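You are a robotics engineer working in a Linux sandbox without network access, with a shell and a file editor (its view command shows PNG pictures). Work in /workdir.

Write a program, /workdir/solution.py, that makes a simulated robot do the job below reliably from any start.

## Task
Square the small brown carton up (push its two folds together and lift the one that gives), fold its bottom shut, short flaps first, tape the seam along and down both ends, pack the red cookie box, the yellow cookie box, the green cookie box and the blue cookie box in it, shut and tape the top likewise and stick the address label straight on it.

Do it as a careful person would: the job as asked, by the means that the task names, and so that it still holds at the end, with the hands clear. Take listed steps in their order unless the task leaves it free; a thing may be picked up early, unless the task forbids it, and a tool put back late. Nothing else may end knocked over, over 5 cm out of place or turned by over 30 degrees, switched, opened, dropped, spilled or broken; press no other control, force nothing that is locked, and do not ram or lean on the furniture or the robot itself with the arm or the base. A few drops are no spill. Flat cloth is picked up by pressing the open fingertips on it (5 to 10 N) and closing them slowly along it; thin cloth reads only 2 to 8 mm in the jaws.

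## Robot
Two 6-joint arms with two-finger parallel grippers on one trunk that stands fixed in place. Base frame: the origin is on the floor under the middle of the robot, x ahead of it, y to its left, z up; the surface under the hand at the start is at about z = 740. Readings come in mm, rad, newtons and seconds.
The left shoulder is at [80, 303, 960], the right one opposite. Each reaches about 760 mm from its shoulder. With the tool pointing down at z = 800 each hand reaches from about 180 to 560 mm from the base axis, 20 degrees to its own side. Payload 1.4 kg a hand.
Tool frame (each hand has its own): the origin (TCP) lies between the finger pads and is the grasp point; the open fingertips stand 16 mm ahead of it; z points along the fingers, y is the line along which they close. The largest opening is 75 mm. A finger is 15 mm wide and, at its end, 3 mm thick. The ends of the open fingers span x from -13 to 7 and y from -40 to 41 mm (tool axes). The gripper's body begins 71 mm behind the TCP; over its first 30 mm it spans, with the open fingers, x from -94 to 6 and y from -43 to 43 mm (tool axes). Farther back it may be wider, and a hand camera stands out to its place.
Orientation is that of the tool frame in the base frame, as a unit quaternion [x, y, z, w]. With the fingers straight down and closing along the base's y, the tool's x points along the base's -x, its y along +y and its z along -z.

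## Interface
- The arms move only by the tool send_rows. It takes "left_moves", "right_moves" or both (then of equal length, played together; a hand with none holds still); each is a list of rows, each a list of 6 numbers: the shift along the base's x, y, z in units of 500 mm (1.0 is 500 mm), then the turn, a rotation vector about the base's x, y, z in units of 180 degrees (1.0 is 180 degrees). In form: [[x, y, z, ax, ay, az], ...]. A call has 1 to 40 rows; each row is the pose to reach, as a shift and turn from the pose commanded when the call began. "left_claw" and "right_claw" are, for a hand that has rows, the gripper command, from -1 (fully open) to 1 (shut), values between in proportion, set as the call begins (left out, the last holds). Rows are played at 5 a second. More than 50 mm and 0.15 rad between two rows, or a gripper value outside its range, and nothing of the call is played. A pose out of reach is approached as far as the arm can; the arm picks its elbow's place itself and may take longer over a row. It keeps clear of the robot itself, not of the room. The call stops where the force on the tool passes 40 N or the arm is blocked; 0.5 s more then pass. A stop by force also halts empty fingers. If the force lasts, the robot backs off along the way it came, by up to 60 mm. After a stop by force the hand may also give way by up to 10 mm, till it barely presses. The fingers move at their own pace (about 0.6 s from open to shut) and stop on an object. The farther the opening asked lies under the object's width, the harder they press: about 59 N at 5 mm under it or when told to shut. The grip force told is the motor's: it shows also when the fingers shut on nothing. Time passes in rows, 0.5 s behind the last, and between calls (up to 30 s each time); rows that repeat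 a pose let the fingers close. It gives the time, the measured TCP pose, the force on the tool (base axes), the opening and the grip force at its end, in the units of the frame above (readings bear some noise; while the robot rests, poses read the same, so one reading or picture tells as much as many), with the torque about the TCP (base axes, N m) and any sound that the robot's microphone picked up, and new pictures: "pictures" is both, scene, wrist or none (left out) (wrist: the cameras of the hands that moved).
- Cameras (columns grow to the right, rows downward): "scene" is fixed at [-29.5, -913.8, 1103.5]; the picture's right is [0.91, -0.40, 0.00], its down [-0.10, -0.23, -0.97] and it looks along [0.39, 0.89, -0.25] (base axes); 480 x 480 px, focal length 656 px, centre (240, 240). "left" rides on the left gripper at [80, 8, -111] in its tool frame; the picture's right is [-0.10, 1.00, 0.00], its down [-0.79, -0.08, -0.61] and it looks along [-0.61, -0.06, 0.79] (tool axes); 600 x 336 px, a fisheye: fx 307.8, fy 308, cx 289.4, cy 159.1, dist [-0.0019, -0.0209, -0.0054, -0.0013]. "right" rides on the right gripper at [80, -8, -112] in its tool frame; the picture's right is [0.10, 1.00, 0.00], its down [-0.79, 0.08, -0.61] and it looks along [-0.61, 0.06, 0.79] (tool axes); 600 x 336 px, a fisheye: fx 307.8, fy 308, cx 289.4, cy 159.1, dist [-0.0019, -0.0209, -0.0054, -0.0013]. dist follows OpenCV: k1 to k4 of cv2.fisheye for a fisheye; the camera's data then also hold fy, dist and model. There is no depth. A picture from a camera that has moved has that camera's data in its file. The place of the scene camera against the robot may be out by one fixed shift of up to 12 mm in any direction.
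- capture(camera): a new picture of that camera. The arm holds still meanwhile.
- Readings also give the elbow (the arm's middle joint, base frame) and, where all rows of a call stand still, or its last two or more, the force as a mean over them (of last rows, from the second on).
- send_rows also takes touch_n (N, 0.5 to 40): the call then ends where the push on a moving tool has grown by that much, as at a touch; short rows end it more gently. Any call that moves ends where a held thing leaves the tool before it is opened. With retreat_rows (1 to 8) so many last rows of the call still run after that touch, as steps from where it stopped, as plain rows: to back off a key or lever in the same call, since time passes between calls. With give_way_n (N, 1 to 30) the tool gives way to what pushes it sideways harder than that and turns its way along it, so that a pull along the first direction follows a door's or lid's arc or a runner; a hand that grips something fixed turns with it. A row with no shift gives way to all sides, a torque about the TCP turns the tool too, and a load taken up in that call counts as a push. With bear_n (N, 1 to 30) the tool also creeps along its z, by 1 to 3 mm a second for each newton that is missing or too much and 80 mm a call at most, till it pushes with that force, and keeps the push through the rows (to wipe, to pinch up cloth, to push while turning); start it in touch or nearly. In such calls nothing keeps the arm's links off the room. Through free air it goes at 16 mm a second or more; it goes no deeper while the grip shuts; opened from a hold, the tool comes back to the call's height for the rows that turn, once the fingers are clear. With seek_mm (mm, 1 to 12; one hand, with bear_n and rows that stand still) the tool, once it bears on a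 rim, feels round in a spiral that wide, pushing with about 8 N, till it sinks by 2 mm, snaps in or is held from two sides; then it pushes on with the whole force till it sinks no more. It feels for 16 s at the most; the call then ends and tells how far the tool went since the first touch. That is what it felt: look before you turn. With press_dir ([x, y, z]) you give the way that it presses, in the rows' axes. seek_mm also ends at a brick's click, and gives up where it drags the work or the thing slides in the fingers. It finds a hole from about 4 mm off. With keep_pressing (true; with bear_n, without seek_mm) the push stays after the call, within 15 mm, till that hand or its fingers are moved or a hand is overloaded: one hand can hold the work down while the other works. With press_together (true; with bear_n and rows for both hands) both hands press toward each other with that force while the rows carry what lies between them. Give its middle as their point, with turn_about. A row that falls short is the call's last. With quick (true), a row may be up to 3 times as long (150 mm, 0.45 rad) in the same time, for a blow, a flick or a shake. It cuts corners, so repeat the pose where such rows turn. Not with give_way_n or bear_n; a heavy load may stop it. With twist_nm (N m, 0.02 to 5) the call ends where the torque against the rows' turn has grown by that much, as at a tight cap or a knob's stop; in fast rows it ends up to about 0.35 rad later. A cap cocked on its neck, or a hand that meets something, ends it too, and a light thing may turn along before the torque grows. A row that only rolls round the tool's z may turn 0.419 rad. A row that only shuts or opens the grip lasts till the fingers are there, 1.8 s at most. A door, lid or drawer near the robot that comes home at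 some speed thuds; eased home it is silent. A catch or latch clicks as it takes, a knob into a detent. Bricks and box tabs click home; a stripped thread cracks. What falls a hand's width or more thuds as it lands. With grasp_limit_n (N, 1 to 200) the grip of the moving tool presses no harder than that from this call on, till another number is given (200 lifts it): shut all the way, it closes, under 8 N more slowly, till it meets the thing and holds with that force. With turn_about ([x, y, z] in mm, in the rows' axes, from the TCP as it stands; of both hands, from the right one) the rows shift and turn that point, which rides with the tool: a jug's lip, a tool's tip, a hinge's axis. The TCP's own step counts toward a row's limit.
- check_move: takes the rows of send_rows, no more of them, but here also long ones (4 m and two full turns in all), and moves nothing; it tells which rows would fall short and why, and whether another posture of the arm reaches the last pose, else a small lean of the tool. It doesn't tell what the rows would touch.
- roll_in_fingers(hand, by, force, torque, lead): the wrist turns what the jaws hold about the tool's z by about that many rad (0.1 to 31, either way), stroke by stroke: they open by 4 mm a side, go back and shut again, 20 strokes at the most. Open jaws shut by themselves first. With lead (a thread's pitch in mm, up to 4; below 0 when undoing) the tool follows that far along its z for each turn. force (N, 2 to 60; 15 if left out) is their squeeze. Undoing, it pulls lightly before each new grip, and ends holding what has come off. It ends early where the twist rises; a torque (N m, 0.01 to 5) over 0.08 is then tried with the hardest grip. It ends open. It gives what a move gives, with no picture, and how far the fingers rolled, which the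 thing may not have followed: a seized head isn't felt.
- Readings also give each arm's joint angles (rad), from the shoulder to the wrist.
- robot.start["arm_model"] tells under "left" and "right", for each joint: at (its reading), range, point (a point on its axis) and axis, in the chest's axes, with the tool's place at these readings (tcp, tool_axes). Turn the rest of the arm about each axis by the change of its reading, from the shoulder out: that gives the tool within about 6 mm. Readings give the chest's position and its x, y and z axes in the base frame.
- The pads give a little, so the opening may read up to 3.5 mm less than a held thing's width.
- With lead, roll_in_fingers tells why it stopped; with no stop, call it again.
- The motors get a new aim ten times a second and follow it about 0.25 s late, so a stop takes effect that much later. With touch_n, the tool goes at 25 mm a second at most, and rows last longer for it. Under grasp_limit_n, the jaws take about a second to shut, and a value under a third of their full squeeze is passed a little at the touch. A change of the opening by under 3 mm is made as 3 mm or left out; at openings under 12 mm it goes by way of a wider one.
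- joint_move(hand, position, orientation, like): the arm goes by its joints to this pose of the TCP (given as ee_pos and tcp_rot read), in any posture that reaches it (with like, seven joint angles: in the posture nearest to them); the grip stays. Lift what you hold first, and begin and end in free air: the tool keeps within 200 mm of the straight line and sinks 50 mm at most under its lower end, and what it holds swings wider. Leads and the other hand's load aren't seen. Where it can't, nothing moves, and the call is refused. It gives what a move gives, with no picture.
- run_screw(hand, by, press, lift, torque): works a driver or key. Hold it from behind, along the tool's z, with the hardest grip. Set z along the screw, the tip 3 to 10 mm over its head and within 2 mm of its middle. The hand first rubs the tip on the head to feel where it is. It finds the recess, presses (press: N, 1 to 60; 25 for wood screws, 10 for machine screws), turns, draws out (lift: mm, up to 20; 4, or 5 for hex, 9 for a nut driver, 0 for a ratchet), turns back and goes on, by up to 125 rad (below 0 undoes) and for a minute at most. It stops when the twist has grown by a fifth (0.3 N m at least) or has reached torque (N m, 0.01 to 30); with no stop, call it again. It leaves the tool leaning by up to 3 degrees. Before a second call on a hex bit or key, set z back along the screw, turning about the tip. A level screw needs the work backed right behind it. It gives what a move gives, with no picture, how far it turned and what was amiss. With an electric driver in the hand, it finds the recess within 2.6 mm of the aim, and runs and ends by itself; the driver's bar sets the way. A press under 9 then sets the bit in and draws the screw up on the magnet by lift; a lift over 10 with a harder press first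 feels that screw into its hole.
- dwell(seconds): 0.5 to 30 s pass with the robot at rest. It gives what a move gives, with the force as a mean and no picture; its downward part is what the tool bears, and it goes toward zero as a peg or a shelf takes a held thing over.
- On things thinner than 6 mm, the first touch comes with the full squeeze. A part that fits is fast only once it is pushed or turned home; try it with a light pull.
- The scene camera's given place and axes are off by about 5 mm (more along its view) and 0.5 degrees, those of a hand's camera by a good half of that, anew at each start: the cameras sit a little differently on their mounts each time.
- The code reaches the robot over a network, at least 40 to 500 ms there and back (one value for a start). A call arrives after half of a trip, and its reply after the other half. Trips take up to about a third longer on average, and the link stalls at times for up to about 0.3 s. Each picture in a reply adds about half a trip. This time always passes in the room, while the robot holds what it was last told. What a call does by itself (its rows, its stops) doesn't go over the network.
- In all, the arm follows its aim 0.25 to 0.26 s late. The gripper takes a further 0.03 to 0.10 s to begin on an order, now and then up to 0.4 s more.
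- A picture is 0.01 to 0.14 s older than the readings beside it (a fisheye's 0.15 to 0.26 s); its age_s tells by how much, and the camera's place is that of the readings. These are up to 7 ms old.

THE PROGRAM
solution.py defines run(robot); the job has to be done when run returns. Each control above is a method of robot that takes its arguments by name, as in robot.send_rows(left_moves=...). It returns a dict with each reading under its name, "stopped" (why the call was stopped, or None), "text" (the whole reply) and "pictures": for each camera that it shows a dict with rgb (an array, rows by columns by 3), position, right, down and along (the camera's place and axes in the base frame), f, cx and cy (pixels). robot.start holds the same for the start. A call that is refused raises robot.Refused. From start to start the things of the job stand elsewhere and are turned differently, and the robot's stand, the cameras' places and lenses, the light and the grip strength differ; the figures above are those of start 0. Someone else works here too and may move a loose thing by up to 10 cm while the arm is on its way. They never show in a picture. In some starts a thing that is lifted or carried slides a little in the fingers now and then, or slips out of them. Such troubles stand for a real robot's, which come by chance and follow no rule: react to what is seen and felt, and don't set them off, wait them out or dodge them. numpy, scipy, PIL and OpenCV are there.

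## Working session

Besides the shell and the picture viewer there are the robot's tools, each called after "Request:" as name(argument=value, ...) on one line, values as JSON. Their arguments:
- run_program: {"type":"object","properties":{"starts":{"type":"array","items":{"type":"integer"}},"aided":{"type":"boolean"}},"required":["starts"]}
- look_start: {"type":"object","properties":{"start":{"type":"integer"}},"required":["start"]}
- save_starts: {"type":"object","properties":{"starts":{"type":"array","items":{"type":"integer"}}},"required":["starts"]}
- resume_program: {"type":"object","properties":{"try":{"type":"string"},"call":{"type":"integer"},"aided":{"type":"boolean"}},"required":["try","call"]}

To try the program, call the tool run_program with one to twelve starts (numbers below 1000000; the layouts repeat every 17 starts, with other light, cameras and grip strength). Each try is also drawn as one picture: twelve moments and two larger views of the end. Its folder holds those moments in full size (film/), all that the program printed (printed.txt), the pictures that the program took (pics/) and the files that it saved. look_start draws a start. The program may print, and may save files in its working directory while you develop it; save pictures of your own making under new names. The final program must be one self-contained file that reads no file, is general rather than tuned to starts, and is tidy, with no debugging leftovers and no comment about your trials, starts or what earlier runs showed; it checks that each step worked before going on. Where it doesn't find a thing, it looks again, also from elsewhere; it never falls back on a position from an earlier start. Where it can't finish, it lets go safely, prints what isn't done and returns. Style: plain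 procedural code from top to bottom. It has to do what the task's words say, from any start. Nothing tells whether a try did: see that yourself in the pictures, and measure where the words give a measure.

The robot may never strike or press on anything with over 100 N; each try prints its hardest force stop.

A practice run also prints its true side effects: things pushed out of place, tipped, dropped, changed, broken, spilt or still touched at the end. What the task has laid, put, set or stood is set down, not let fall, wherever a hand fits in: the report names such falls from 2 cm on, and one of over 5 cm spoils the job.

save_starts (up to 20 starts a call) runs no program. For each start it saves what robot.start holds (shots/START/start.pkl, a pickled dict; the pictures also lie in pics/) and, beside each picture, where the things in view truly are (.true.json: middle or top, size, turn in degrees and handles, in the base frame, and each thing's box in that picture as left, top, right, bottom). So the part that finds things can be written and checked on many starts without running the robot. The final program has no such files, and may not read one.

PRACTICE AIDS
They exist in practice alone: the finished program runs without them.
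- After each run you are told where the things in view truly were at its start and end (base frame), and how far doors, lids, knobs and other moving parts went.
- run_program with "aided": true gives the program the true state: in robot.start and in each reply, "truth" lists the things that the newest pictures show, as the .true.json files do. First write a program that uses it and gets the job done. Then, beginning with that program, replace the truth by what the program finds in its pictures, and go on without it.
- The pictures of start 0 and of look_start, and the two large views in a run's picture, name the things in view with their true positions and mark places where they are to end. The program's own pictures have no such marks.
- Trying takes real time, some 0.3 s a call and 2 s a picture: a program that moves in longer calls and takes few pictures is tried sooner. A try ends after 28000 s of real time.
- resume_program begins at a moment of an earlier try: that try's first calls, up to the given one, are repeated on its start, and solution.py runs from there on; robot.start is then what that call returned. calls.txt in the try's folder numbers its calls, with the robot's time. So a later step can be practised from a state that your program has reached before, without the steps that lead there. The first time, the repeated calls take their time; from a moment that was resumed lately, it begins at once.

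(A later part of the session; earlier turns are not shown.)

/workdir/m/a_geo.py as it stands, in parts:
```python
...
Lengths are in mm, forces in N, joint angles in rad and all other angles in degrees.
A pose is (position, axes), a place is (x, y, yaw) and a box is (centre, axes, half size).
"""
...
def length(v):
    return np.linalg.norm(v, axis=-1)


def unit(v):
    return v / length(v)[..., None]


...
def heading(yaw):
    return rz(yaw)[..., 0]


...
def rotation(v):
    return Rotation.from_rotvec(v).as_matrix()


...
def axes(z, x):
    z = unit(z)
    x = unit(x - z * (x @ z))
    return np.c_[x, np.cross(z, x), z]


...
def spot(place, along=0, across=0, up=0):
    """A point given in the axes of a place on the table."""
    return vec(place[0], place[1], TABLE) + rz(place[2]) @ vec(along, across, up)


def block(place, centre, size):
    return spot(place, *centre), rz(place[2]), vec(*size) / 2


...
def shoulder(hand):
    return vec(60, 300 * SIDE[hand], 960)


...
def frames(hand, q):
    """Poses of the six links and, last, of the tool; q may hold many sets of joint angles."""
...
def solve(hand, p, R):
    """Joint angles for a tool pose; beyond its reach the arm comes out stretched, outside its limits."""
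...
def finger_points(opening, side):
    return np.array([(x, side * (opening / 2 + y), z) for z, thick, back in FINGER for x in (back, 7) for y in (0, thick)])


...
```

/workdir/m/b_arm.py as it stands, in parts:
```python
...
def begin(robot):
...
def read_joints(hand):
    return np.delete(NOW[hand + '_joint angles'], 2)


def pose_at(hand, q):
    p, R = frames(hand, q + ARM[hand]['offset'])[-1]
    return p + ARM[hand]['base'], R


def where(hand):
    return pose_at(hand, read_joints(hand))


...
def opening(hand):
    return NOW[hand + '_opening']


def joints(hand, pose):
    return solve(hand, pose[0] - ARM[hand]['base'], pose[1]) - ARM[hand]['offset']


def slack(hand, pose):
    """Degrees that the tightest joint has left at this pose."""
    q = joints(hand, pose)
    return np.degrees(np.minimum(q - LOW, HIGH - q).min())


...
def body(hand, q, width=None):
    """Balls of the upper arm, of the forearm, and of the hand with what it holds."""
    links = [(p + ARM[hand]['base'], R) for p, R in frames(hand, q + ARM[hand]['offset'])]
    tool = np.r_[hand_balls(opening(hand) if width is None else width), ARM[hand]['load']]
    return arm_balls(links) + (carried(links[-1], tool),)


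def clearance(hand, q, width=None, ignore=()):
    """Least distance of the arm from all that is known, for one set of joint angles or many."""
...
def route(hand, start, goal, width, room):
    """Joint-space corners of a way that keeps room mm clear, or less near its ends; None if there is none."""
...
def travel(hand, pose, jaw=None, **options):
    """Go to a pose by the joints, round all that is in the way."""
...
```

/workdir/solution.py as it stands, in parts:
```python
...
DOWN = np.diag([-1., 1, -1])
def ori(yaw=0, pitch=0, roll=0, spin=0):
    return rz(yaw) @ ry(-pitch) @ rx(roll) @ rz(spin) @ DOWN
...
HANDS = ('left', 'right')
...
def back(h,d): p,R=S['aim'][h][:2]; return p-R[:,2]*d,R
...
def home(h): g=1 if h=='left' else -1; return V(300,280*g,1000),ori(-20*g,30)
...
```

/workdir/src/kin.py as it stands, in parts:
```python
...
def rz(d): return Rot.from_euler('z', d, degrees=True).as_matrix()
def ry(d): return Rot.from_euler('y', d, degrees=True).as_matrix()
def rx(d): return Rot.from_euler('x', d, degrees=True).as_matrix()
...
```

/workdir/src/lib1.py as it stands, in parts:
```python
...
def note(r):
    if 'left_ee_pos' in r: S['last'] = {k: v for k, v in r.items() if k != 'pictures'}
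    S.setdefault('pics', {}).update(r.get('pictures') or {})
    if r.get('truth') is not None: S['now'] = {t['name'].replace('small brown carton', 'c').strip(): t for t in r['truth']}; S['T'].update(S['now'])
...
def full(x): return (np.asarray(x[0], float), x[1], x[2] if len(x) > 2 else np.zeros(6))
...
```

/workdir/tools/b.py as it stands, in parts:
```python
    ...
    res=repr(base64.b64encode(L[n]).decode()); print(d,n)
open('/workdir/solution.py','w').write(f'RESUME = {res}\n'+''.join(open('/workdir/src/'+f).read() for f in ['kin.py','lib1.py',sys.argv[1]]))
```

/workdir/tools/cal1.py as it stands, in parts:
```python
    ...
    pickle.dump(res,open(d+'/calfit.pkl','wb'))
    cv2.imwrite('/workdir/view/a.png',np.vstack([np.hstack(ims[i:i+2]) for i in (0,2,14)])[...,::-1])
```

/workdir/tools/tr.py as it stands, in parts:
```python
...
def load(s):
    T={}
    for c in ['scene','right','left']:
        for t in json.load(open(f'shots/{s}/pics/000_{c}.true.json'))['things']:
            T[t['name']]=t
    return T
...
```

```bash
cd /workdir && cat > m/c_eye.py <<'E'
# ---------------------------------------------------------------- seeing

TINTS = {'grey': (0, 0), 'brown': (.30, .52), 'red': (1.1, .15), 'yellow': (.27, 1.6), 'green': (-.9, .8),
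         'blue': (-.75, -.6)}


def project(view, points):
    """Pixels of points given in the camera's axes; far outside the picture for those it cannot see."""
    r = np.hypot(points[..., 0], points[..., 1]) + 1e-9
    angle = np.arctan2(r, points[..., 2])
    bent = np.where(angle < 1.3, angle * np.polyval(np.r_[view['dist'][::-1], 1], angle ** 2), 9) / r
    return points[..., :2] * bent[..., None] * (view['f'], view['fy']) + (view['cx'] - .5, view['cy'] - .5)


def eye(view):
    """True pose of the camera that took a view."""
    p, R = pose_at(view['hand'], view['q'])
    mount = ARM[view['hand']]['mount']
    return p + R @ (view['seat'][0] + mount[:3]), R @ rotation(mount[3:]) @ view['seat'][1]


def pixels(view, points):
    p, R = eye(view)
    return project(view, (points - p) @ R)


def sample(plane, at):
    return map_coordinates(plane, [at[..., 1], at[..., 0]], order=1)


def develop(hand, picture):
    """A view: the picture split into colour shares, with a mask of where the robot does not hide the scene."""
    q = read_joints(hand)
    p, R = frames(hand, q)[-1]
    seat = (picture['position'] - p) @ R, R.T @ axes(vec(*picture['along']), vec(*picture['right']))
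    view = dict(picture, hand=hand, q=q, seat=seat)
    rgb = cv2.GaussianBlur(picture['rgb'].astype(np.float32), (0, 0), .7)
    hidden = (cv2.blur(rgb.max(2), (5, 5)) < 14).astype(np.uint8)
    plate = np.array([(x, y, z) for x in (-97, 7) for y in (-43, 43) for z in (-62, -88)])
    for corners in (finger_points(opening(hand), 1), finger_points(opening(hand), -1), plate):
        lines = np.linspace(corners[:, None], corners[None], 5).reshape(-1, 3)
        at = project(view, (lines - seat[0]) @ seat[1])
        cv2.fillConvexPoly(hidden, cv2.convexHull(at.astype(np.int32)), 1)
    p, R = eye(view)
    for ball in np.concatenate(body(OTHER[hand], read_joints(OTHER[hand]))):
        centre = (ball[:3] - p) @ R
        cv2.circle(hidden, project(view, centre).astype(int).tolist(), int(view['f'] * (ball[3] + 6) / length(centre)), 1, -1)
    view['open'] = 1 - cv2.dilate(hidden, np.ones((15, 15), np.uint8)).astype(np.float32)
    tint = -np.diff(np.log(rgb + 4), axis=2)
    dull = (length(tint) < .35) & (view['open'] > 0)
    cast = .7 * np.median(tint[dull], 0) if dull.sum() > 3000 else 0
    odds = {name: np.exp(-np.minimum(((tint - cast - centre) ** 2).sum(2) / .07, 60)) for name, centre in TINTS.items()}
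    total = sum(odds.values())
    view.update({name: (share / total).astype(np.float32) for name, share in odds.items()})
    view['light'] = np.log(rgb.mean(2) + 4)
    return view


def look(hand):
    return develop(hand, ask('capture', camera=hand)['pictures'][hand])


def viewpoints(hand, target, wish, spread, room=30):
    """Joint angles, well clear of everything, that put the camera near the point wish with the target in sight."""
    dice = np.random.default_rng(0)
    found = []
    for at in wish + dice.normal(0, spread, (500, 3)) * dice.uniform(.2, 1, (500, 1)):
        ray = ry(-dice.uniform(18, 27)) @ rx(dice.uniform(-18, 18))
        R = axes(target - at, dice.normal(size=3)) @ ray.T
        q = joints(hand, (at - R @ vec(80, 0, -112), R))
        if np.minimum(q - LOW, HIGH - q).min() > .1:
            found.append(np.r_[q, length(at - wish)])
    found = np.array(found).reshape(-1, 7)
    found = found[clearance(hand, found[:, :6], 75) > room]
    return found[:, :6], found[:, 6]


def look_from(hand, target, offset, spread=60):
    """Views of the target from about this offset: one, or none if the arm cannot get there."""
    qs, miss = viewpoints(hand, target, target + offset, spread)
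    cost = miss + 25 * length(qs - read_joints(hand))
    for q in qs[np.argsort(cost)[:3]]:
        if route(hand, joints(hand, aim(hand)), q, 75, 12):
            travel(hand, pose_at(hand, q), jaw=75, hold=1)
            return [look(hand)]
    return []


def first_hit(origin, points, boxes):
    """For the rays from origin through the points: the first box met (-1 for none), and how far along (1 = the point)."""
    reach = np.full((len(boxes) + 1, len(points)), 1e9)
    for k, (centre, R, half) in enumerate(boxes):
        start, step = (origin - centre) @ R, (points - origin) @ R + 1e-9
        a, b = (-half - start) / step, (half - start) / step
        near, far = np.minimum(a, b).max(1), np.maximum(a, b).min(1)
        reach[k + 1] = np.where((near < far) & (near > 0), near, np.inf)
    return reach.argmin(0) - 1, reach.min(0)


def edge_marks(boxes):
    """Points every 7 mm along the edges of boxes: box number, place in the box and the edge's axis."""
    marks = []
    for k, (_, _, half) in enumerate(boxes):
        for axis in np.flatnonzero(half > 8):
            for s in np.linspace(-1, 1, int(half[axis] / 3.5) + 2)[1:-1]:
                marks += [(k, *np.roll((s, a, b), axis), axis) for a in (-1, 1) for b in (-1, 1)]
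    return np.array(marks)


def mark_points(boxes, marks):
    centre, R, half = (np.array(part)[marks[:, 0].astype(int)] for part in zip(*boxes))
    along = R[np.arange(len(R)), :, marks[:, 4].astype(int)]
    return centre + np.einsum('nij,nj->ni', R, marks[:, 1:4] * half), along


def find_outline(view, colour, boxes, others, marks, search):
    """Pair the marks on the boxes' outline with the nearby edge of that colour in the view.

    Gives the marks that found an edge, its pixels, its normals, and how many marks were in sight.
    """
    p, _ = eye(view)
    points, along = mark_points(boxes, marks)
    aside = unit(np.cross(along, points - p)) * .4
    hits = [first_hit(p, points + s * aside, boxes + others)[0] for s in (1, -1)]
    plus, minus = [(hit >= 0) & (hit < len(boxes)) for hit in hits]
    at = pixels(view, points)
    keep = (plus != minus) & (sample(view['open'], at) > .99)
    marks, points, along, aside, at = (v[keep] for v in (marks, points, along, aside * np.where(plus, -1, 1)[:, None], at))
    normal = unit(pixels(view, points + along) - at) @ [[0, 1], [-1, 0]]
    normal *= np.sign(((pixels(view, points + aside) - at) * normal).sum(1))[:, None]
    steps = np.arange(-search - 3, search + 3.1, .5)
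    line = at[:, None] + normal[:, None] * steps[:, None]
    share, seen = sample(view[colour], line), sample(view['open'], line) > .99
    drop = (share[:, :-12] + share[:, 3:-9] - share[:, 9:-3] - share[:, 12:]) / 2 * seen[:, :-12] * seen[:, 12:]
    steps = steps[6:-6]
    best = (drop * (1 - .3 * np.abs(steps) / search)).argmax(1)
    peak = drop[np.arange(len(drop)), best]
    weight = np.maximum(drop - .6 * peak[:, None], 0) * (np.abs(steps - steps[best, None]) < 3) + 1e-9
    edge = at + normal * (weight @ steps / weight.sum(1))[:, None]
    good = peak > .5
    return marks[good], edge[good], normal[good], len(good)


def fit(views, colour, shape, start, spread, others=(), searches=(14, 7, 4)):
    """Fit the numbers x of shape(x), a list of boxes, to the outline of a colour in the views.

    Gives x and the share of the outline in sight that was found where it should be.
    """
    x = start = vec(*start)
    marks = edge_marks(shape(x))
    for search in searches:
        boxes = shape(x)
        found = [find_outline(view, colour, boxes, list(others), marks, search) for view in views]

        def misses(x):
            boxes = shape(x)
            return np.concatenate([((pixels(view, mark_points(boxes, m)[0]) - edge) * normal).sum(1)
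                                   for view, (m, edge, normal, _) in zip(views, found)])

        def cost(x):
            miss = misses(x)
            return np.r_[miss / (1 + (6 * miss / search) ** 2) ** .35, 2 * (x - start) / spread]

        x = least_squares(cost, x, x_scale=spread, max_nfev=6).x
    show_fit(views, shape(x), found)  #D
    return x, (np.abs(misses(x)) < 2).sum() / max(sum(f[3] for f in found), 20)


def locate(views, pattern, centre, radius, yaws):
    """Best place for a pattern, and its score from -1 to 1.

    Each part of the pattern is (colour, height, weight, along, across, length, width): a patch that has
    the colour or, with a negative weight, lacks it.
    """
    cell = 4
    half = int(max(np.hypot(abs(u) + a / 2, abs(n) + b / 2) for *_, u, n, a, b in pattern) / cell) + 2
    steps = np.arange(-radius // cell - half, radius // cell + half + 1) * cell
    grid = np.stack(np.meshgrid(centre[0] + steps, centre[1] + steps, [TABLE], indexing='ij'), -1)[:, :, 0]
    votes = {}
    for height in {part[1] for part in pattern}:
        at = [pixels(view, grid + Z * height).astype(np.float32) for view in views]
        seen = [cv2.remap(view['open'], a, None, cv2.INTER_LINEAR) for view, a in zip(views, at)]
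        for colour in {part[0] for part in pattern if part[1] == height}:
            shares = [cv2.remap(view[colour], a, None, cv2.INTER_LINEAR) for view, a in zip(views, at)]
            votes[colour, height] = sum((2 * share - 1) * s for share, s in zip(shares, seen)) / (sum(seen) + .1)
    best = (None, -2)
    for yaw in yaws:
        kernels = {key: np.zeros((2 * half + 1,) * 2, np.float32) for key in votes}
        for colour, height, weight, u, n, a, b in pattern:
            patch = np.stack(np.mgrid[u - a / 2 + 1:u + a / 2:2, n - b / 2 + 1:n + b / 2:2], -1).reshape(-1, 2)
            index = np.round(patch @ rz(yaw)[:2, :2].T / cell).astype(int) + half
            np.add.at(kernels[colour, height], tuple(index.T), weight / len(patch))
        score = sum(cv2.matchTemplate(votes[key], kernels[key], cv2.TM_CCORR) for key in votes)
        i, j = np.unravel_index(score.argmax(), score.shape)
        if score[i, j] > best[1]:
            best = vec(*grid[i + half, j + half, :2], yaw), score[i, j]
    return best[0], best[1] / sum(abs(part[2]) for part in pattern)


E
mkdir -p dev && cat > dev/off.py <<'E'
# offline use: exec(open('/workdir/dev/off.py').read())
import glob,pickle,time,sys,os
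for _f in sorted(glob.glob('/workdir/m/*.py')): exec(compile(open(_f).read(),_f,'exec'))
np.set_printoptions(precision=1, suppress=True, linewidth=190)
exec(compile(open('/workdir/dev/dev.py').read().replace('RESUME_DATA','None').replace('OPTIONS','{}'),'dev.py','exec'))
DEV['off']=True
class _R: pass
def setup(s=0):
    r=_R(); r.start=pickle.load(open(f'/workdir/shots/{s}/start.pkl','rb')); begin(r)
setup()
def mont(ims,c=2,s=1,out='/workdir/view/a.png'):
    ims=[cv2.resize(np.ascontiguousarray(i if i.ndim==3 else np.dstack([np.clip(i*255,0,255)]*3)).astype(np.uint8),None,fx=s,fy=s,interpolation=cv2.INTER_AREA) for i in ims]
    ims+=[ims[0]*0]*(-len(ims)%c)
    cv2.imwrite(out,np.vstack([np.hstack(ims[i:i+c]) for i in range(0,len(ims),c)])[...,::-1])
def dq(h,pose): return np.degrees(joints(h,pose)).round()
E
cat > dev/dev.py <<'E'
import pickle, base64, zlib, time, traceback
np.set_printoptions(precision=1, suppress=True, linewidth=190)
DEV = dict(n=0, T={}, now={}, off=False, fits=[], opt=OPTIONS, resume=RESUME_DATA, saved={}, low={}, views=[], nfit=0)
def fmt(a): return ('%.1f' % a if abs(a) >= 2 else '%.2f' % a) if isinstance(a, (float, np.floating)) else ' '.join(str(a).split()).replace('[ ', '[')
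def log(*a):
    s = '#%d ' % DEV['n'] + ' '.join(map(fmt, a))
    if DEV['off']: print(s)
    else: open('log.txt', 'a').write(s + '\n')
def why(h, q, w=None):
    names = list(SOLID) + ['arm']; g = {k: round(float(clearance(h, q, w, [x for x in names if x != k]))) for k in names}
    return {k: v for k, v in sorted(g.items(), key=lambda x: x[1])[:2]}
def watch(h, pose):
    s = slack(h, pose)
    if s < min(3, DEV['low'].get(h, (9,))[0]): DEV['low'][h] = (s, np.degrees(joints(h, pose)).round())
def show_fit(views, boxes, found):
    ims = []
    for v, (m, e, n, _) in list(zip(views, found))[-(99 if DEV['off'] else 4):]:
        im = v['rgb'].copy(); im[v['open'] < .5] //= 2
        for p in e: cv2.circle(im, np.round(p).astype(int).tolist(), 2, (255, 0, 255), -1)
        for p in pixels(v, mark_points(boxes, m)[0]): cv2.circle(im, np.round(p).astype(int).tolist(), 1, (0, 255, 0), -1)
        ims.append(im)
    DEV['fits'] = ims
    if not DEV['off'] and ims:
        DEV['nfit'] += 1; cv2.imwrite('fit%03d_%02d.jpg' % (DEV['n'], DEV['nfit'] % 100), np.hstack(ims)[..., ::-1])
E
cat > /tmp/t1.py <<'E'
exec(open('/workdir/dev/off.py').read())
ims=[]
COL={'grey':(128,128,128),'brown':(150,90,30),'red':(255,0,0),'yellow':(255,255,0),'green':(0,255,0),'blue':(0,0,255)}
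for d,idx in (('040_start0',(0,)),('040_start4',(1,20)),('020_start15',(1,2)),('020_start16',(2,))):
    out,TT=pickle.load(open(f'/workdir/runs/{d}/cal.pkl','rb'))[:2]
    for i in idx:
        h,c,r=out[i]; NOW.update(r); t=time.time(); v=develop(h,c); print(time.time()-t,v['seat'][0], where(h)[0], r[h+'_ee_pos'], np.degrees(joints(h,where(h))-read_joints(h)))
        ims+=[c['rgb'],sum(v[k][...,None]*COL[k] for k in COL)*(.3+.7*v['open'][...,None])]
mont(ims,4,.62)
E
python3 /tmp/t1.py
```

```text
0.09245944023132324 [  80.9   -7.6 -111.6] [359.8 -59.9 847.6] [360.0, -60.2, 847.5] [-0.  0.  0. -0.  0.  0.]
0.0531463623046875 [  80.7   -7.3 -111.7] [ 354.4 -137.9  960.7] [354.4, -137.9, 961.2] [ 0. -0.  0.  0.  0.  0.]
0.05109119415283203 [  79.9    8.7 -111.9] [427.9  48.  887.3] [427.7, 47.6, 887.4] [-0.  0. -0.  0.  0.  0.]
0.04675745964050293 [  80.4   -7.5 -111.4] [ 241.8 -168.9  959.6] [241.8, -169.0, 959.5] [-0.  0. -0.  0.  0. -0.]
0.04501938819885254 [  80.2    8.6 -112. ] [261.7 258.7 958.8] [261.6, 258.6, 959.1] [-0. -0. -0.  0.  0.  0.]
0.049398183822631836 [  80.     8.5 -112. ] [259.  258.3 961.2] [259.3, 258.0, 961.1] [-0.  0.  0.  0.  0. -0.]
```

View /workdir/view/a.png

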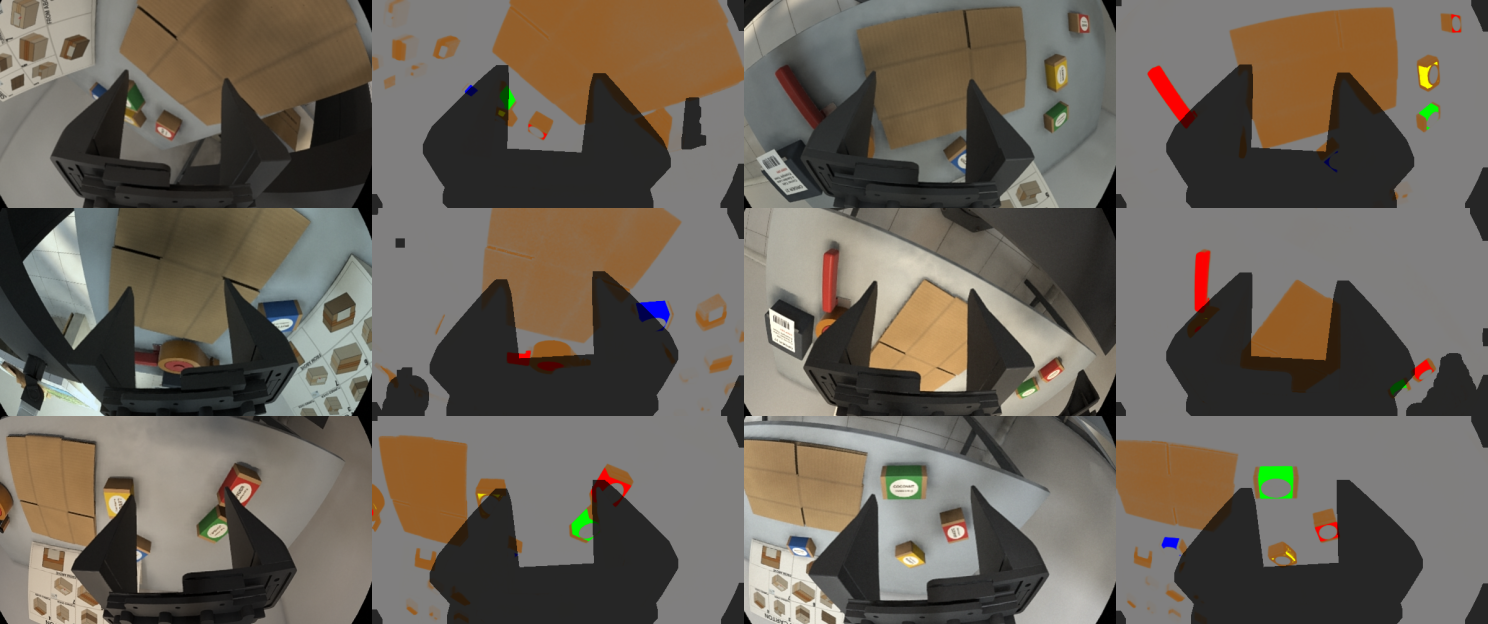

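```bash
cd /workdir && sed -i 's/for x in (-97, 7) for y in (-43, 43) for z in (-62, -88)/for x in (-75, 7) for y in (-43, 43) for z in (-70, -88)/; s/2 \* (x - start) \/ spread/4 * (x - start) \/ spread/' m/c_eye.py && cat > m/d_find.py <<'E'
# ---------------------------------------------------------------- finding the things

def flat_carton(place):
    """Boxes of the flat carton; the place is its middle, and its yaw points to the fold that gives."""
    boxes = [block(place, (u, 0, z), size) for u, z, size in (
        (-75, 1.5, (194, 250, 3)), (75, 9.7, (194, 250, 3)), (-75, 3, (200, 100, 6)), (75, 8.2, (200, 100, 6)))]
    return boxes + [(spot(place, u, 0, z), rz(place[2]) @ ry(-2), vec(72, 122, 1.5)) for u, z in ((-100, 7.1), (100, 4.1))]


def leaflet(place):
    """The leaning leaflet; the place is the middle of its foot, and its yaw points to its back."""
    return [(spot(place, 100, 0, 130), rz(place[2]) @ ry(36), vec(8, 215, 170))]


def calibrate(views, place):
    """Find the joint offsets and camera mounts with which all views agree on the flat carton."""
    def shape(x):
        for hand, part in zip(HANDS, x[3:].reshape(2, -1)):
            q = solve(hand, vec(350, 300 * SIDE[hand], 850), DOWN)
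            base = frames(hand, q)[-1][0] - frames(hand, q + part[:6])[-1][0] + part[12:]
            ARM[hand].update(offset=part[:6].copy(), mount=part[6:12].copy(), base=base)
        return flat_carton(x)

    per_arm = np.r_[np.radians([.7, .7, .7, 2.5, 2.5, 2.5]), 2, 2, 2, np.radians([.3, .3, .3]), 2.5, 2.5, 2.5]
    x, share = fit(views, 'brown', shape, np.r_[place, np.zeros(30)], np.r_[30, 30, 8, per_arm, per_arm],
                   SOLID['trunk'], (45, 25, 12, 6, 4))
    shape(x)
    for hand in HANDS:
        ARM[hand]['aim'] = where(hand) + (0,)
    return x[:3], share


def survey():
    SOLID['unknown'] = [block((0, 0, 0), (0, 0, 45), (3000, 3000, 90))]
    SOLID['leaflet'] = [leaflet((*heading(yaw)[:2] * 520, yaw))[0] for yaw in (-20, 15, 50)]
    views = []
    for hand in reversed(HANDS):
        travel(hand, home(hand), jaw=75)
    for hand, yaws in (('left', (80, 40, 0, -40)), ('right', (-25, 10, 45))):
        for yaw in yaws:
            travel(hand, (shoulder(hand) + heading(yaw) * 300 + Z * 10, ori(yaw, 0)), hold=1)
            views.append(look(hand))
        travel(hand, home(hand))
    pattern = [('brown', 8, 2, 0, 0, 350, 250)] + [('brown', 8, -.2, u, n, a, b) for s in (1, -1)
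                                                    for u, n, a, b in ((195 * s, 0, 30, 250), (0, 145 * s, 350, 30))]
    place, score = locate(views, pattern, (400, 100), 320, range(0, 180, 4))
    log('flat', place, score)  #D
    if score < .4:
        raise RuntimeError('the flat carton was not found')
    middle = spot(place)
    for hand in HANDS:
        qs = np.concatenate([viewpoints(hand, middle, middle + heading(yaw) * 150 + Z * 290, 70)[0] for yaw in range(0, 360, 72)])
        chosen = [read_joints(hand)]
        for _ in range(10):
            chosen.append(qs[length((qs[:, None] - chosen) * (1, 1, 1, 1, 1, .5)).min(1).argmax()])
        for q in sorted(chosen[1:], key=lambda q: q[5]):
            travel(hand, pose_at(hand, q), hold=1)
            views.append(look(hand))
        travel(hand, home(hand))
    place, share = calibrate(views, place)
    log('cal', place, share, truth('c'))  #D
    for h in HANDS: log(h, np.degrees(ARM[h]['offset']), ARM[h]['base'], ARM[h]['mount'][:3], np.degrees(ARM[h]['mount'][3:]))  #D


E
cat > m/z_run.py <<'E'
STEPS = [('finding the things', survey)]


E
cat >> dev/dev.py <<'E'
def _note(r):
    if r.get('truth') is not None:
        DEV['now'] = {t['name'].replace('small brown carton', 'c').replace(' cookie box', '').replace('red tape ', '').replace('address ', '').strip(): {k: v for k, v in t.items() if k != 'box'} for t in r['truth']}; DEV['T'].update(DEV['now'])
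_ask = ask
def ask(control, **a):
    r = _ask(control, **a); DEV['n'] += 1; _note(r)
    odd = [k + ': ' + str(r[k]) for k in r if not k.startswith(('left_', 'right_', 'chest', 'left joints', 'right joints', 'stop')) and k not in ('t', 'text', 'pictures', 'truth')]
    if odd or r['stopped']: log('!', r['stopped'] or '', *odd)
    for h, v in DEV['low'].items(): log('low slack', h, *v)
    DEV['low'] = {}
    return r
_develop = develop
def develop(hand, picture):
    if not DEV['off']: DEV['views'].append((DEV['n'], hand, dict(picture, rgb=cv2.imencode('.png', picture['rgb'])[1]), {k: v for k, v in NOW.items() if k not in ('pictures', 'truth', 'text', 'arm_model')}, dict(DEV['T'])))
    return _develop(hand, picture)
def truth(name):
    t = DEV['T'].get(name)
    return t and '%s%s y%s t%s' % ('' if name in DEV['now'] else '(old)', vec(*t['centre']), t.get('yaw'), t.get('tilt'))
STORES = lambda: {k: v for k, v in globals().items() if k in ('ARM', 'PLACE', 'SOLID', 'CARTON', 'GUN')}
def run(robot):
    begin(robot); _note(robot.start); first = 0
    if DEV['resume']:
        st = pickle.loads(zlib.decompress(base64.b64decode(DEV['resume'])))
        for k, v in STORES().items(): v.clear(); v.update(st.get(k, {}))
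        DEV['n'] = st['n']; DEV['T'] = {**st['T'], **DEV['T']}; first = DEV['opt'].get('first', st['step'])
    try:
        for k in range(first, len(STEPS) + 1):
            DEV['saved'][k] = pickle.dumps(dict(STORES(), n=DEV['n'], T=DEV['T'], step=k))
            if k == len(STEPS) or k == DEV['opt'].get('stop'): print('OK to', k, '#', DEV['n']); break
            log('==', k, STEPS[k][0], 't %.0f cpu %.0f' % (NOW['t'], time.process_time())); STEPS[k][1](*STEPS[k][2:])
        if 'probe' in globals(): probe()
    except Exception as e:
        log(traceback.format_exc()[-700:] if not isinstance(e, RuntimeError) else 'FAIL %s %s' % (e, [f.name for f in traceback.extract_tb(e.__traceback__)][1:])); print('FAIL', k, '#', DEV['n'], str(e)[:100])
    pickle.dump((DEV['saved'], DEV['views'], STORES()), open('state.pkl', 'wb'))
E
cat > tools/mk.py <<'E'
# mk.py [try=090_start0 step=3] [stop=5] [probe=file] | final
import sys,glob,pickle,zlib,base64
o=dict(a.split('=') for a in sys.argv[1:] if '=' in a)
src=''.join(open(f).read() for f in sorted(glob.glob('/workdir/m/*.py')))
if 'final' in sys.argv:
    src=''.join(l for l in src.splitlines(True) if not l.rstrip().endswith('#D')).rstrip()+'\n'
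else:
    res='None'
    if 'try' in o:
        b=pickle.load(open(f"/workdir/runs/{o['try']}/state.pkl",'rb'))[0][int(o['step'])]
        res=repr(base64.b64encode(zlib.compress(b)).decode()); print('resume',o['try'],'call',pickle.loads(b)['n'])
    src+=open('/workdir/dev/dev.py').read().replace('RESUME_DATA',res).replace('OPTIONS',repr({k:int(v) for k,v in o.items() if k in ('stop','first')}))
    if 'probe' in o: src+=open('/workdir/dev/'+o['probe']+'.py').read()
compile(src,'solution.py','exec'); open('/workdir/solution.py','w').write(src)
E
cat >> dev/off.py <<'E'
def load(t,lo=0,hi=1e9,step=None):
    saved,raw,st=pickle.load(open(glob.glob(f'/workdir/runs/{t}/state.pkl')[-1],'rb'))
    if step is not None: st=pickle.loads(saved[step])
    for k,v in STORES().items(): v.clear(); v.update(st.get(k,{}))
    out=[]
    for n,h,p,now,T in raw:
        if lo<=n<=hi:
            NOW.update(now); v=develop(h,dict(p,rgb=cv2.imdecode(p['rgb'],1))); v.update(n=n,T=T); out.append(v); DEV['T']=T
    return out
E
python3 tools/mk.py
```

```text
(no output)
```

Request:
run_program(starts=[0], aided=true)

```text
start 0: the program ran to its end; ended at 99 s after 60 calls; force stops 0; side effects: none; picture: runs/090_start0/film.png
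truly, at the start (base frame, mm): small brown carton middle [350.0, 84.0, 741.0], turned -99.0 degrees; red cookie box middle [305.0, 311.0, 759.0], turned -77.0 degrees; small brown carton inside top [306.0, 91.0, 818.0], turned -99.0 degrees; yellow cookie box middle [413.0, 425.0, 759.0], turned -144.0 degrees; green cookie box middle [437.0, 292.0, 759.0], turned -54.0 degrees; blue cookie box middle [534.0, 454.0, 759.0], turned 179.0 degrees; address label middle [371.0, -434.0, 815.0], turned -90.0 degrees; small brown carton back bottom flap middle [239.0, -50.0, 750.0], turned to 0.0 degrees (shut 90.0, open 0.0); small brown carton back wall middle [326.0, -64.0, 750.0], turned to 178.0 degrees (shut 90.0, open 0.0); small brown carton right wall middle [322.0, -89.0, 744.0], turned to 2.0 degrees (shut 90.0, open 0.0); small brown carton front bottom flap middle [263.0, 98.0, 741.0], turned to 0.0 degrees (shut 90.0, open 0.0); small brown carton left bottom flap middle [271.0, 122.0, 748.0], turned to 0.0 degrees (shut 90.0, open 0.0); small brown carton left wall middle [354.0, 108.0, 748.0], turned to 2.0 degrees (shut 90.0, open 0.0); small brown carton back top flap middle [413.0, -78.0, 750.0], turned to 0.0 degrees (shut 90.0, open 0.0); small brown carton right top flap middle [405.0, -103.0, 744.0], turned to -0.0 degrees (shut 90.0, open 0.0); small brown carton front top flap middle [437.0, 70.0, 741.0], turned to 0.0 degrees (shut 90.0, open 0.0)
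truly, at the end (base frame, mm): red cookie box middle [305.0, 311.0, 759.0], turned -77.0 degrees; small brown carton inside top [306.0, 91.0, 818.0], turned -99.0 degrees; yellow cookie box middle [413.0, 425.0, 759.0], turned -144.0 degrees; green cookie box middle [437.0, 292.0, 759.0], turned -54.0 degrees; blue cookie box middle [534.0, 454.0, 759.0], turned 179.0 degrees; address label middle [371.0, -434.0, 815.0], turned -90.0 degrees; label feeder middle [397.0, -434.0, 777.0], turned -90.0 degrees; red tape gun middle [444.0, -260.0, 769.0], turned 20.0 degrees; small brown carton left bottom flap middle [271.0, 122.0, 748.0], turned to 0.0 degrees (shut 90.0, open 0.0); small brown carton left wall middle [354.0, 108.0, 748.0], turned to 2.0 degrees (shut 90.0, open 0.0); small brown carton front bottom flap middle [263.0, 98.0, 741.0], turned to 0.0 degrees (shut 90.0, open 0.0); small brown carton right wall middle [322.0, -89.0, 744.0], turned to 2.0 degrees (shut 90.0, open 0.0); small brown carton right top flap middle [405.0, -103.0, 744.0], turned to -0.0 degrees (shut 90.0, open 0.0); small brown carton back wall middle [326.0, -64.0, 750.0], turned to 178.0 degrees (shut 90.0, open 0.0); small brown carton right bottom flap middle [238.0, -75.0, 744.0], turned to -0.0 degrees (shut 90.0, open 0.0); small brown carton left top flap middle [437.0, 95.0, 748.0], turned to 0.0 degrees (shut 90.0, open 0.0)
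truly, parts that move: small brown carton back bottom flap turns from 90 (shut) to 0 (open) degrees: 0 at the start, 0 to 0 on the way, 0 at the end; small brown carton back wall turns from 90 (shut) to 0 (open) degrees: 178 at the start, 178 to 178 on the way, 178 at the end; small brown carton right wall turns from 90 (shut) to 0 (open) degrees: 2 at the start, 2 to 2 on the way, 2 at the end; small brown carton front bottom flap turns from 90 (shut) to 0 (open) degrees: 0 at the start, 0 to 0 on the way, 0 at the end; small brown carton left bottom flap turns from 90 (shut) to 0 (open) degrees: 0 at the start, 0 to 0 on the way, 0 at the end; small brown carton left wall turns from 90 (shut) to 0 (open) degrees: 2 at the start, 2 to 2 on the way, 2 at the end; small brown carton back top flap turns from 90 (shut) to 0 (open) degrees: 0 at the start, 0 to 0 on the way, 0 at the end; small brown carton right top flap turns from 90 (shut) to 0 (open) degrees: -0 at the start, -0 to -0 on the way, -0 at the end
OK to 1 # 60
```

```bash
cd /workdir; cat runs/090_start0/log.txt
```

```text
#0 == 0 finding the things t 0 cpu 0
#4 !  taken:
#6 !  taken:
#8 !  taken:
#10 !  taken:
#13 !  taken:
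#15 !  taken:
#17 !  taken:
#18 flat [324. 12. 80.] 0.57
#20 !  taken:
#22 !  taken:
#24 !  taken:
#26 !  taken:
#28 !  taken:
#30 !  taken:
#32 !  taken:
#34 !  taken:
#36 !  taken:
#38 !  taken:
#41 !  taken:
#43 !  taken:
#45 !  taken:
#47 !  taken:
#49 !  taken:
#51 !  taken:
#53 !  taken:
#55 !  taken:
#57 !  taken:
#59 !  taken:
#60 cal [336.7 12.4 80.8] 0.66 (old)[350. 84. 741.] y-99.0 t0
#60 left [-0. 0.4 -0.1 -1.4 -0.1 1.6] [-6. 2.9 3. ] [-1.2 -2.8 -2. ] [0.1 -0.2 0.1]
#60 right [-0.1 -0.6 -0.1 -5.5 0.4 -1.2] [-24.8 1.2 0.8] [1.3 0.6 -0.3] [-0.2 -0.1 -0.1]
```

```bash
cd /workdir && sed -i "s/not in ('t', 'text', 'pictures', 'truth')\]/not in ('t', 'text', 'pictures', 'truth', 'taken')]/" dev/dev.py && cat > /tmp/t1.py <<'E'
exec(open('/workdir/dev/off.py').read())
V=load('090_start0'); t=time.time()
print(calibrate(V,vec(336,12,-99)),time.time()-t)
for h in HANDS: log(h, np.degrees(ARM[h]['offset']), ARM[h]['base'], ARM[h]['mount'][:3], np.degrees(ARM[h]['mount'][3:]))
mont([DEV['fits'][i] for i in (1,2,3,5,8,11,14,18,22)],3,.85)
E
python3 /tmp/t1.py
```

```text
(array([335.9,  10.4, -99.3]), np.float64(0.9422799422799423)) 3.5217950344085693
#0 left [0.1 -0. 0.2 -2.2 -0.3 1.8] [-8.1 4.3 2.5] [0.3 -2.5 -2.1] [0.2 -0.2 0.1]
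#0 right [0.1 -0.2 0.2 -5.5 0.6 -0.7] [-22.4 0.1 5.2] [0.1 0.8 0.2] [-0.3 -0.1 -0.1]
```

View /workdir/view/a.png

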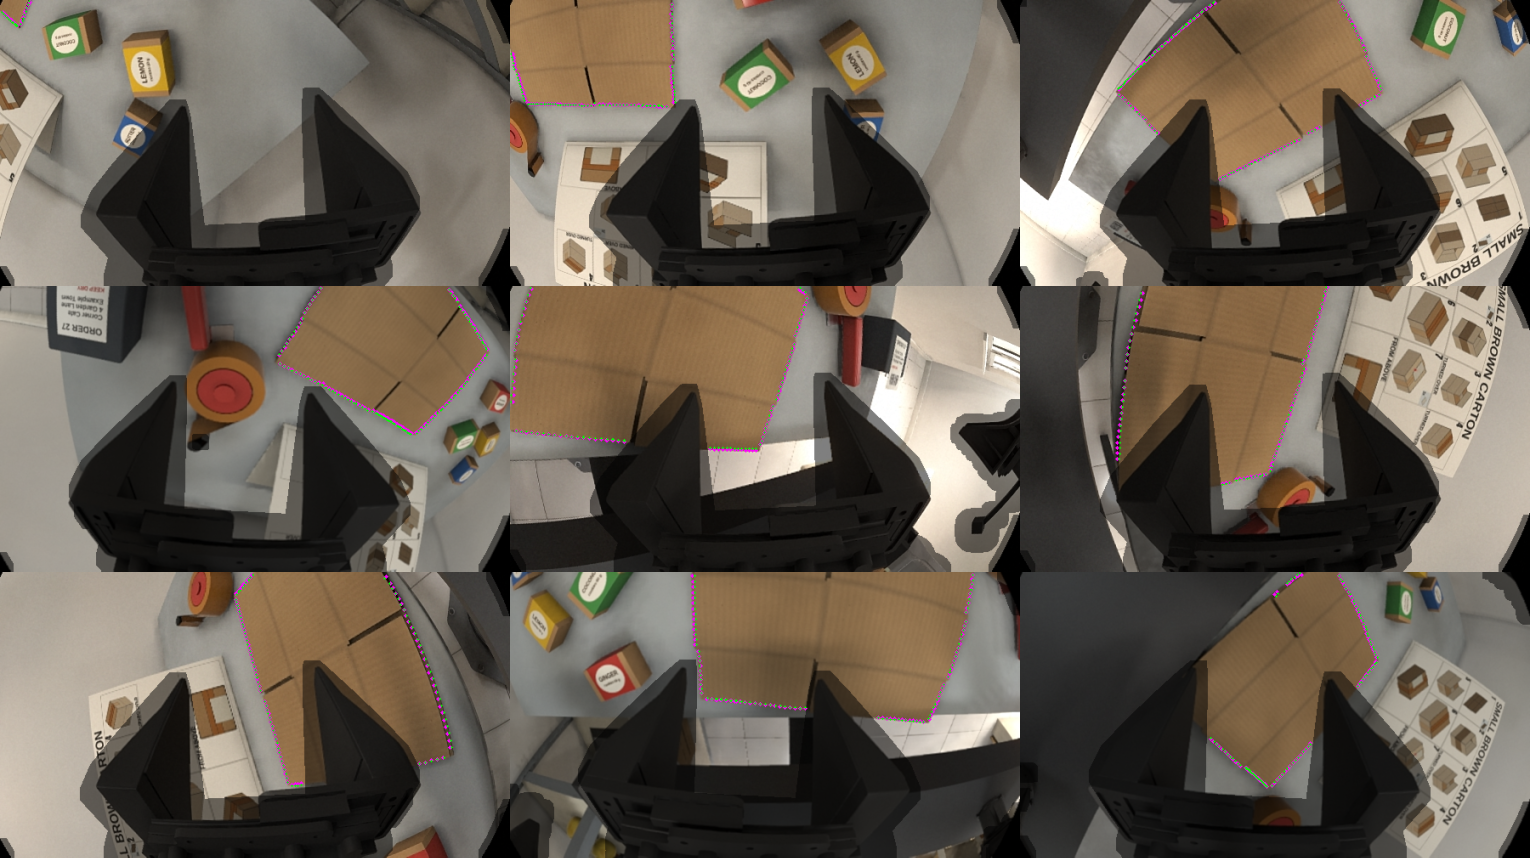

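```bash
cd /workdir && python3 - <<'E'
s=open('m/d_find.py').read()
s=s.replace("""    place, share = calibrate(views, place)
""","""    place, share = calibrate(views, right_way_round(views, calibrate(views, place)[0]))
""")
s=s.replace('''def survey():''','''def right_way_round(views, place):
    """The flat carton's place or its half turn, whichever has the dark slots between the upper flaps."""
    def slot_light(place):
        points = np.array([[spot(place, u, s * n, 10) for u in range(-33, -16, 2)] for s in (1, -1) for n in range(58, 118, 6)])
        lines = np.concatenate([sample(view['light'], at)[sample(view['open'], at).min(1) > .99]
                                for view in views for at in [pixels(view, points)]])
        return (lines.min(1) - lines.max(1)).sum() / (len(lines) + 1)

    return min((place, place + (0, 0, 180)), key=slot_light)


def survey():''')
open('m/d_find.py','w').write(s)
E
python3 tools/mk.py
```

```text
(no output)
```

Request:
run_program(starts=[2,4,5,7,8,9,10,12,13,15,16], aided=true)

```text
start 2: the program ran to its end; ended at 118 s after 60 calls; force stops 0; side effects: none; picture: runs/091_start2/film.png
truly, at the start (base frame, mm): red cookie box middle [-13.0, 564.0, 759.0], turned 147.0 degrees; small brown carton inside top [215.0, 206.0, 818.0], turned -31.0 degrees; yellow cookie box middle [354.0, 467.0, 759.0], turned -42.0 degrees; green cookie box middle [190.0, 652.0, 759.0], turned 44.0 degrees; blue cookie box middle [161.0, 486.0, 759.0], turned 8.0 degrees; address label middle [701.0, 141.0, 815.0], turned -42.0 degrees; small brown carton back bottom flap middle [322.0, 92.0, 750.0], turned to 0.0 degrees (shut 90.0, open 0.0); small brown carton back wall middle [366.0, 168.0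, 750.0], turned to 178.0 degrees (shut 90.0, open 0.0); small brown carton front bottom flap middle [193.0, 169.0, 741.0], turned to 0.0 degrees (shut 90.0, open 0.0); small brown carton left bottom flap middle [173.0, 184.0, 748.0], turned to 0.0 degrees (shut 90.0, open 0.0); red tape gun middle [501.0, 62.0, 769.0], turned 53.0 degrees; small brown carton left wall middle [216.0, 257.0, 748.0], turned to 2.0 degrees (shut 90.0, open 0.0); small brown carton back top flap middle [411.0, 243.0, 750.0], turned to 0.0 degrees (shut 90.0, open 0.0); small brown carton left top flap middle [259.0, 330.0, 748.0], turned to 0.0 degrees (shut 90.0, open 0.0); small brown carton front top flap middle [282.0, 320.0, 741.0], turned to 0.0 degrees (shut 90.0, open 0.0); carton leaflet middle [567.0, 513.0, 873.0], turned -45.0 degrees
truly, at the end (base frame, mm): small brown carton middle [237.0, 244.0, 741.0], turned -31.0 degrees; red cookie box middle [-13.0, 564.0, 759.0], turned 147.0 degrees; small brown carton inside top [215.0, 206.0, 818.0], turned -31.0 degrees; yellow cookie box middle [354.0, 467.0, 759.0], turned -42.0 degrees; green cookie box middle [190.0, 652.0, 759.0], turned 44.0 degrees; blue cookie box middle [161.0, 486.0, 759.0], turned 8.0 degrees; address label middle [701.0, 141.0, 815.0], turned -42.0 degrees; small brown carton left top flap middle [259.0, 330.0, 748.0], turned to 0.0 degrees (shut 90.0, open 0.0); small brown carton front top flap middle [282.0, 320.0, 741.0], turned to 0.0 degrees (shut 90.0, open 0.0); small brown carton left wall middle [216.0, 257.0, 748.0], turned to 2.0 degrees (shut 90.0, open 0.0); small brown carton back top flap middle [411.0, 243.0, 750.0], turned to 0.0 degrees (shut 90.0, open 0.0); small brown carton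 back wall middle [366.0, 168.0, 750.0], turned to 178.0 degrees (shut 90.0, open 0.0); small brown carton left bottom flap middle [173.0, 184.0, 748.0], turned to 0.0 degrees (shut 90.0, open 0.0); small brown carton front bottom flap middle [193.0, 169.0, 741.0], turned to 0.0 degrees (shut 90.0, open 0.0); small brown carton back bottom flap middle [322.0, 92.0, 750.0], turned to 0.0 degrees (shut 90.0, open 0.0); small brown carton right bottom flap middle [345.0, 82.0, 744.0], turned to -0.0 degrees (shut 90.0, open 0.0)
truly, parts that move: small brown carton back bottom flap turns from 90 (shut) to 0 (open) degrees: 0 at the start, 0 to 0 on the way, 0 at the end; small brown carton back wall turns from 90 (shut) to 0 (open) degrees: 178 at the start, 178 to 178 on the way, 178 at the end; small brown carton front bottom flap turns from 90 (shut) to 0 (open) degrees: 0 at the start, 0 to 0 on the way, 0 at the end; small brown carton left bottom flap turns from 90 (shut) to 0 (open) degrees: 0 at the start, 0 to 0 on the way, 0 at the end; small brown carton left wall turns from 90 (shut) to 0 (open) degrees: 2 at the start, 2 to 2 on the way, 2 at the end; small brown carton back top flap turns from 90 (shut) to 0 (open) degrees: 0 at the start, 0 to 0 on the way, 0 at the end; small brown carton left top flap turns from 90 (shut) to 0 (open) degrees: 0 at the start, 0 to 0 on the way, 0 at the end; small brown carton front top flap turns from 90 (shut) to 0 (open) degrees: 0 at the start, 0 to 0 on the way, 0 at the end
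OK to 1 # 60

start 4: the program ran to its end; ended at 6 s after 3 calls; force stops 0; side effects: none; picture: runs/091_start4/film.png
truly, at the start (base frame, mm): small brown carton middle [456.0, 30.0, 741.0], turned -101.0 degrees; red cookie box middle [437.0, 376.0, 759.0], turned -102.0 degrees; small brown carton inside top [412.0, 39.0, 818.0], turned -101.0 degrees; yellow cookie box middle [543.0, 223.0, 759.0], turned 1.0 degrees; green cookie box middle [688.0, 219.0, 759.0], turned 95.0 degrees; blue cookie box middle [632.0, -95.0, 759.0], turned -161.0 degrees; address label middle [447.0, -472.0, 815.0], turned -91.0 degrees; small brown carton left bottom flap middle [378.0, 71.0, 748.0], turned to 0.0 degrees (shut 90.0, open 0.0); label feeder middle [473.0, -472.0, 777.0], turned -91.0 degrees; small brown carton front bottom flap middle [370.0, 47.0, 741.0], turned to 0.0 degrees (shut 90.0, open 0.0); small brown carton left wall middle [461.0, 55.0, 748.0], turned to 2.0 degrees (shut 90.0, open 0.0); red tape gun middle [425.0, -311.0, 769.0], turned 6.0 degrees; small brown carton left top flap middle [544.0, 38.0, 748.0], turned to 0.0 degrees (shut 90.0, open 0.0); small brown carton front top flap middle [542.0, 13.0, 741.0], turned to 0.0 degrees (shut 90.0, open 0.0); small brown carton back bottom flap middle [340.0, -100.0, 750.0], turned to 0.0 degrees (shut 90.0, open 0.0); small brown carton right bottom flap middle [339.0, -125.0, 744.0], turned to -0.0 degrees (shut 90.0, open 0.0)
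truly, at the end (base frame, mm): small brown carton middle [456.0, 30.0, 741.0], turned -101.0 degrees; red cookie box middle [437.0, 376.0, 759.0], turned -102.0 degrees; small brown carton inside top [412.0, 39.0, 818.0], turned -101.0 degrees; yellow cookie box middle [543.0, 223.0, 759.0], turned 1.0 degrees; green cookie box middle [688.0, 219.0, 759.0], turned 95.0 degrees; blue cookie box middle [632.0, -95.0, 759.0], turned -161.0 degrees; address label middle [447.0, -472.0, 815.0], turned -91.0 degrees; red tape gun middle [425.0, -311.0, 769.0], turned 6.0 degrees; small brown carton right bottom flap middle [339.0, -125.0, 744.0], turned to -0.0 degrees (shut 90.0, open 0.0); small brown carton back bottom flap middle [340.0, -100.0, 750.0], turned to 0.0 degrees (shut 90.0, open 0.0); label feeder middle [473.0, -472.0, 777.0], turned -91.0 degrees; small brown carton back wall middle [427.0, -117.0, 750.0], turned to 178.0 degrees (shut 90.0, open 0.0); small brown carton back top flap middle [513.0, -134.0, 750.0], turned to 0.0 degrees (shut 90.0, open 0.0); small brown carton front bottom flap middle [370.0, 47.0, 741.0], turned to 0.0 degrees (shut 90.0, open 0.0)
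truly, parts that move: small brown carton left bottom flap turns from 90 (shut) to 0 (open) degrees: 0 at the start, 0 to 0 on the way, 0 at the end; small brown carton front bottom flap turns from 90 (shut) to 0 (open) degrees: 0 at the start, 0 to 0 on the way, 0 at the end; small brown carton left wall turns from 90 (shut) to 0 (open) degrees: 2 at the start, 2 to 2 on the way, 2 at the end; small brown carton left top flap turns from 90 (shut) to 0 (open) degrees: 0 at the start, 0 to 0 on the way, 0 at the end; small brown carton front top flap turns from 90 (shut) to 0 (open) degrees: 0 at the start, 0 to 0 on the way, 0 at the end; small brown carton back bottom flap turns from 90 (shut) to 0 (open) degrees: 0 at the start, 0 to 0 on the way, 0 at the end; small brown carton right bottom flap turns from 90 (shut) to 0 (open) degrees: -0 at the start, -0 to -0 on the way, -0 at the end; small brown carton right wall turns from 90 (shut) to 0 (open) degrees: 2 at the start, 2 to 2 on the way, 2 at the end
FAIL 0 # 3 a move was stopped (stopped in row 11 (left hand): the arm was blocked; the commanded pose is now th

start 5: the program ran to its end; ended at 111 s after 60 calls; force stops 0; side effects: none; picture: runs/091_start5/film.png
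truly, at the start (base frame, mm): small brown carton middle [377.0, 119.0, 741.0], turned -64.0 degrees; red cookie box middle [331.0, 358.0, 759.0], turned 132.0 degrees; small brown carton inside top [337.0, 100.0, 818.0], turned -64.0 degrees; yellow cookie box middle [512.0, 396.0, 759.0], turned -14.0 degrees; green cookie box middle [354.0, 485.0, 759.0], turned 62.0 degrees; blue cookie box middle [575.0, 224.0, 759.0], turned 159.0 degrees; address label middle [606.0, -375.0, 815.0], turned -100.0 degrees; small brown carton back bottom flap middle [362.0, -54.0, 750.0], turned to 0.0 degrees (shut 90.0, open 0.0); small brown carton front bottom flap middle [297.0, 81.0, 741.0], turned to 0.0 degrees (shut 90.0, open 0.0); small brown carton left bottom flap middle [290.0, 105.0, 748.0], turned to 0.0 degrees (shut 90.0, open 0.0); small brown carton back wall middle [442.0, -16.0, 750.0], turned to 178.0 degrees (shut 90.0, open 0.0); small brown carton left wall middle [366.0, 141.0, 748.0], turned to 2.0 degrees (shut 90.0, open 0.0); small brown carton back top flap middle [521.0, 22.0, 750.0], turned to 0.0 degrees (shut 90.0, open 0.0); red tape gun middle [371.0, -275.0, 769.0], turned 11.0 degrees; small brown carton front top flap middle [456.0, 157.0, 741.0], turned to 0.0 degrees (shut 90.0, open 0.0); small brown carton left top flap middle [442.0, 178.0, 748.0], turned to 0.0 degrees (shut 90.0, open 0.0)
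truly, at the end (base frame, mm): red cookie box middle [331.0, 358.0, 759.0], turned 132.0 degrees; small brown carton inside top [337.0, 100.0, 818.0], turned -64.0 degrees; yellow cookie box middle [512.0, 396.0, 759.0], turned -14.0 degrees; green cookie box middle [354.0, 485.0, 759.0], turned 62.0 degrees; blue cookie box middle [575.0, 224.0, 759.0], turned 159.0 degrees; address label middle [606.0, -375.0, 815.0], turned -100.0 degrees; red tape gun middle [371.0, -275.0, 769.0], turned 11.0 degrees; small brown carton left wall middle [366.0, 141.0, 748.0], turned to 2.0 degrees (shut 90.0, open 0.0); small brown carton left top flap middle [442.0, 178.0, 748.0], turned to 0.0 degrees (shut 90.0, open 0.0); small brown carton left bottom flap middle [290.0, 105.0, 748.0], turned to 0.0 degrees (shut 90.0, open 0.0); small brown carton front top flap middle [456.0, 157.0, 741.0], turned to 0.0 degrees (shut 90.0, open 0.0); small brown carton front bottom flap middle [297.0, 81.0, 741.0], turned to 0.0 degrees (shut 90.0, open 0.0); small brown carton right bottom flap middle [376.0, -76.0, 744.0], turned to -0.0 degrees (shut 90.0, open 0.0); small brown carton back bottom flap middle [362.0, -54.0, 750.0], turned to 0.0 degrees (shut 90.0, open 0.0); small brown carton back wall middle [442.0, -16.0, 750.0], turned to 178.0 degrees (shut 90.0, open 0.0); label feeder middle [632.0, -380.0, 777.0], turned -100.0 degrees
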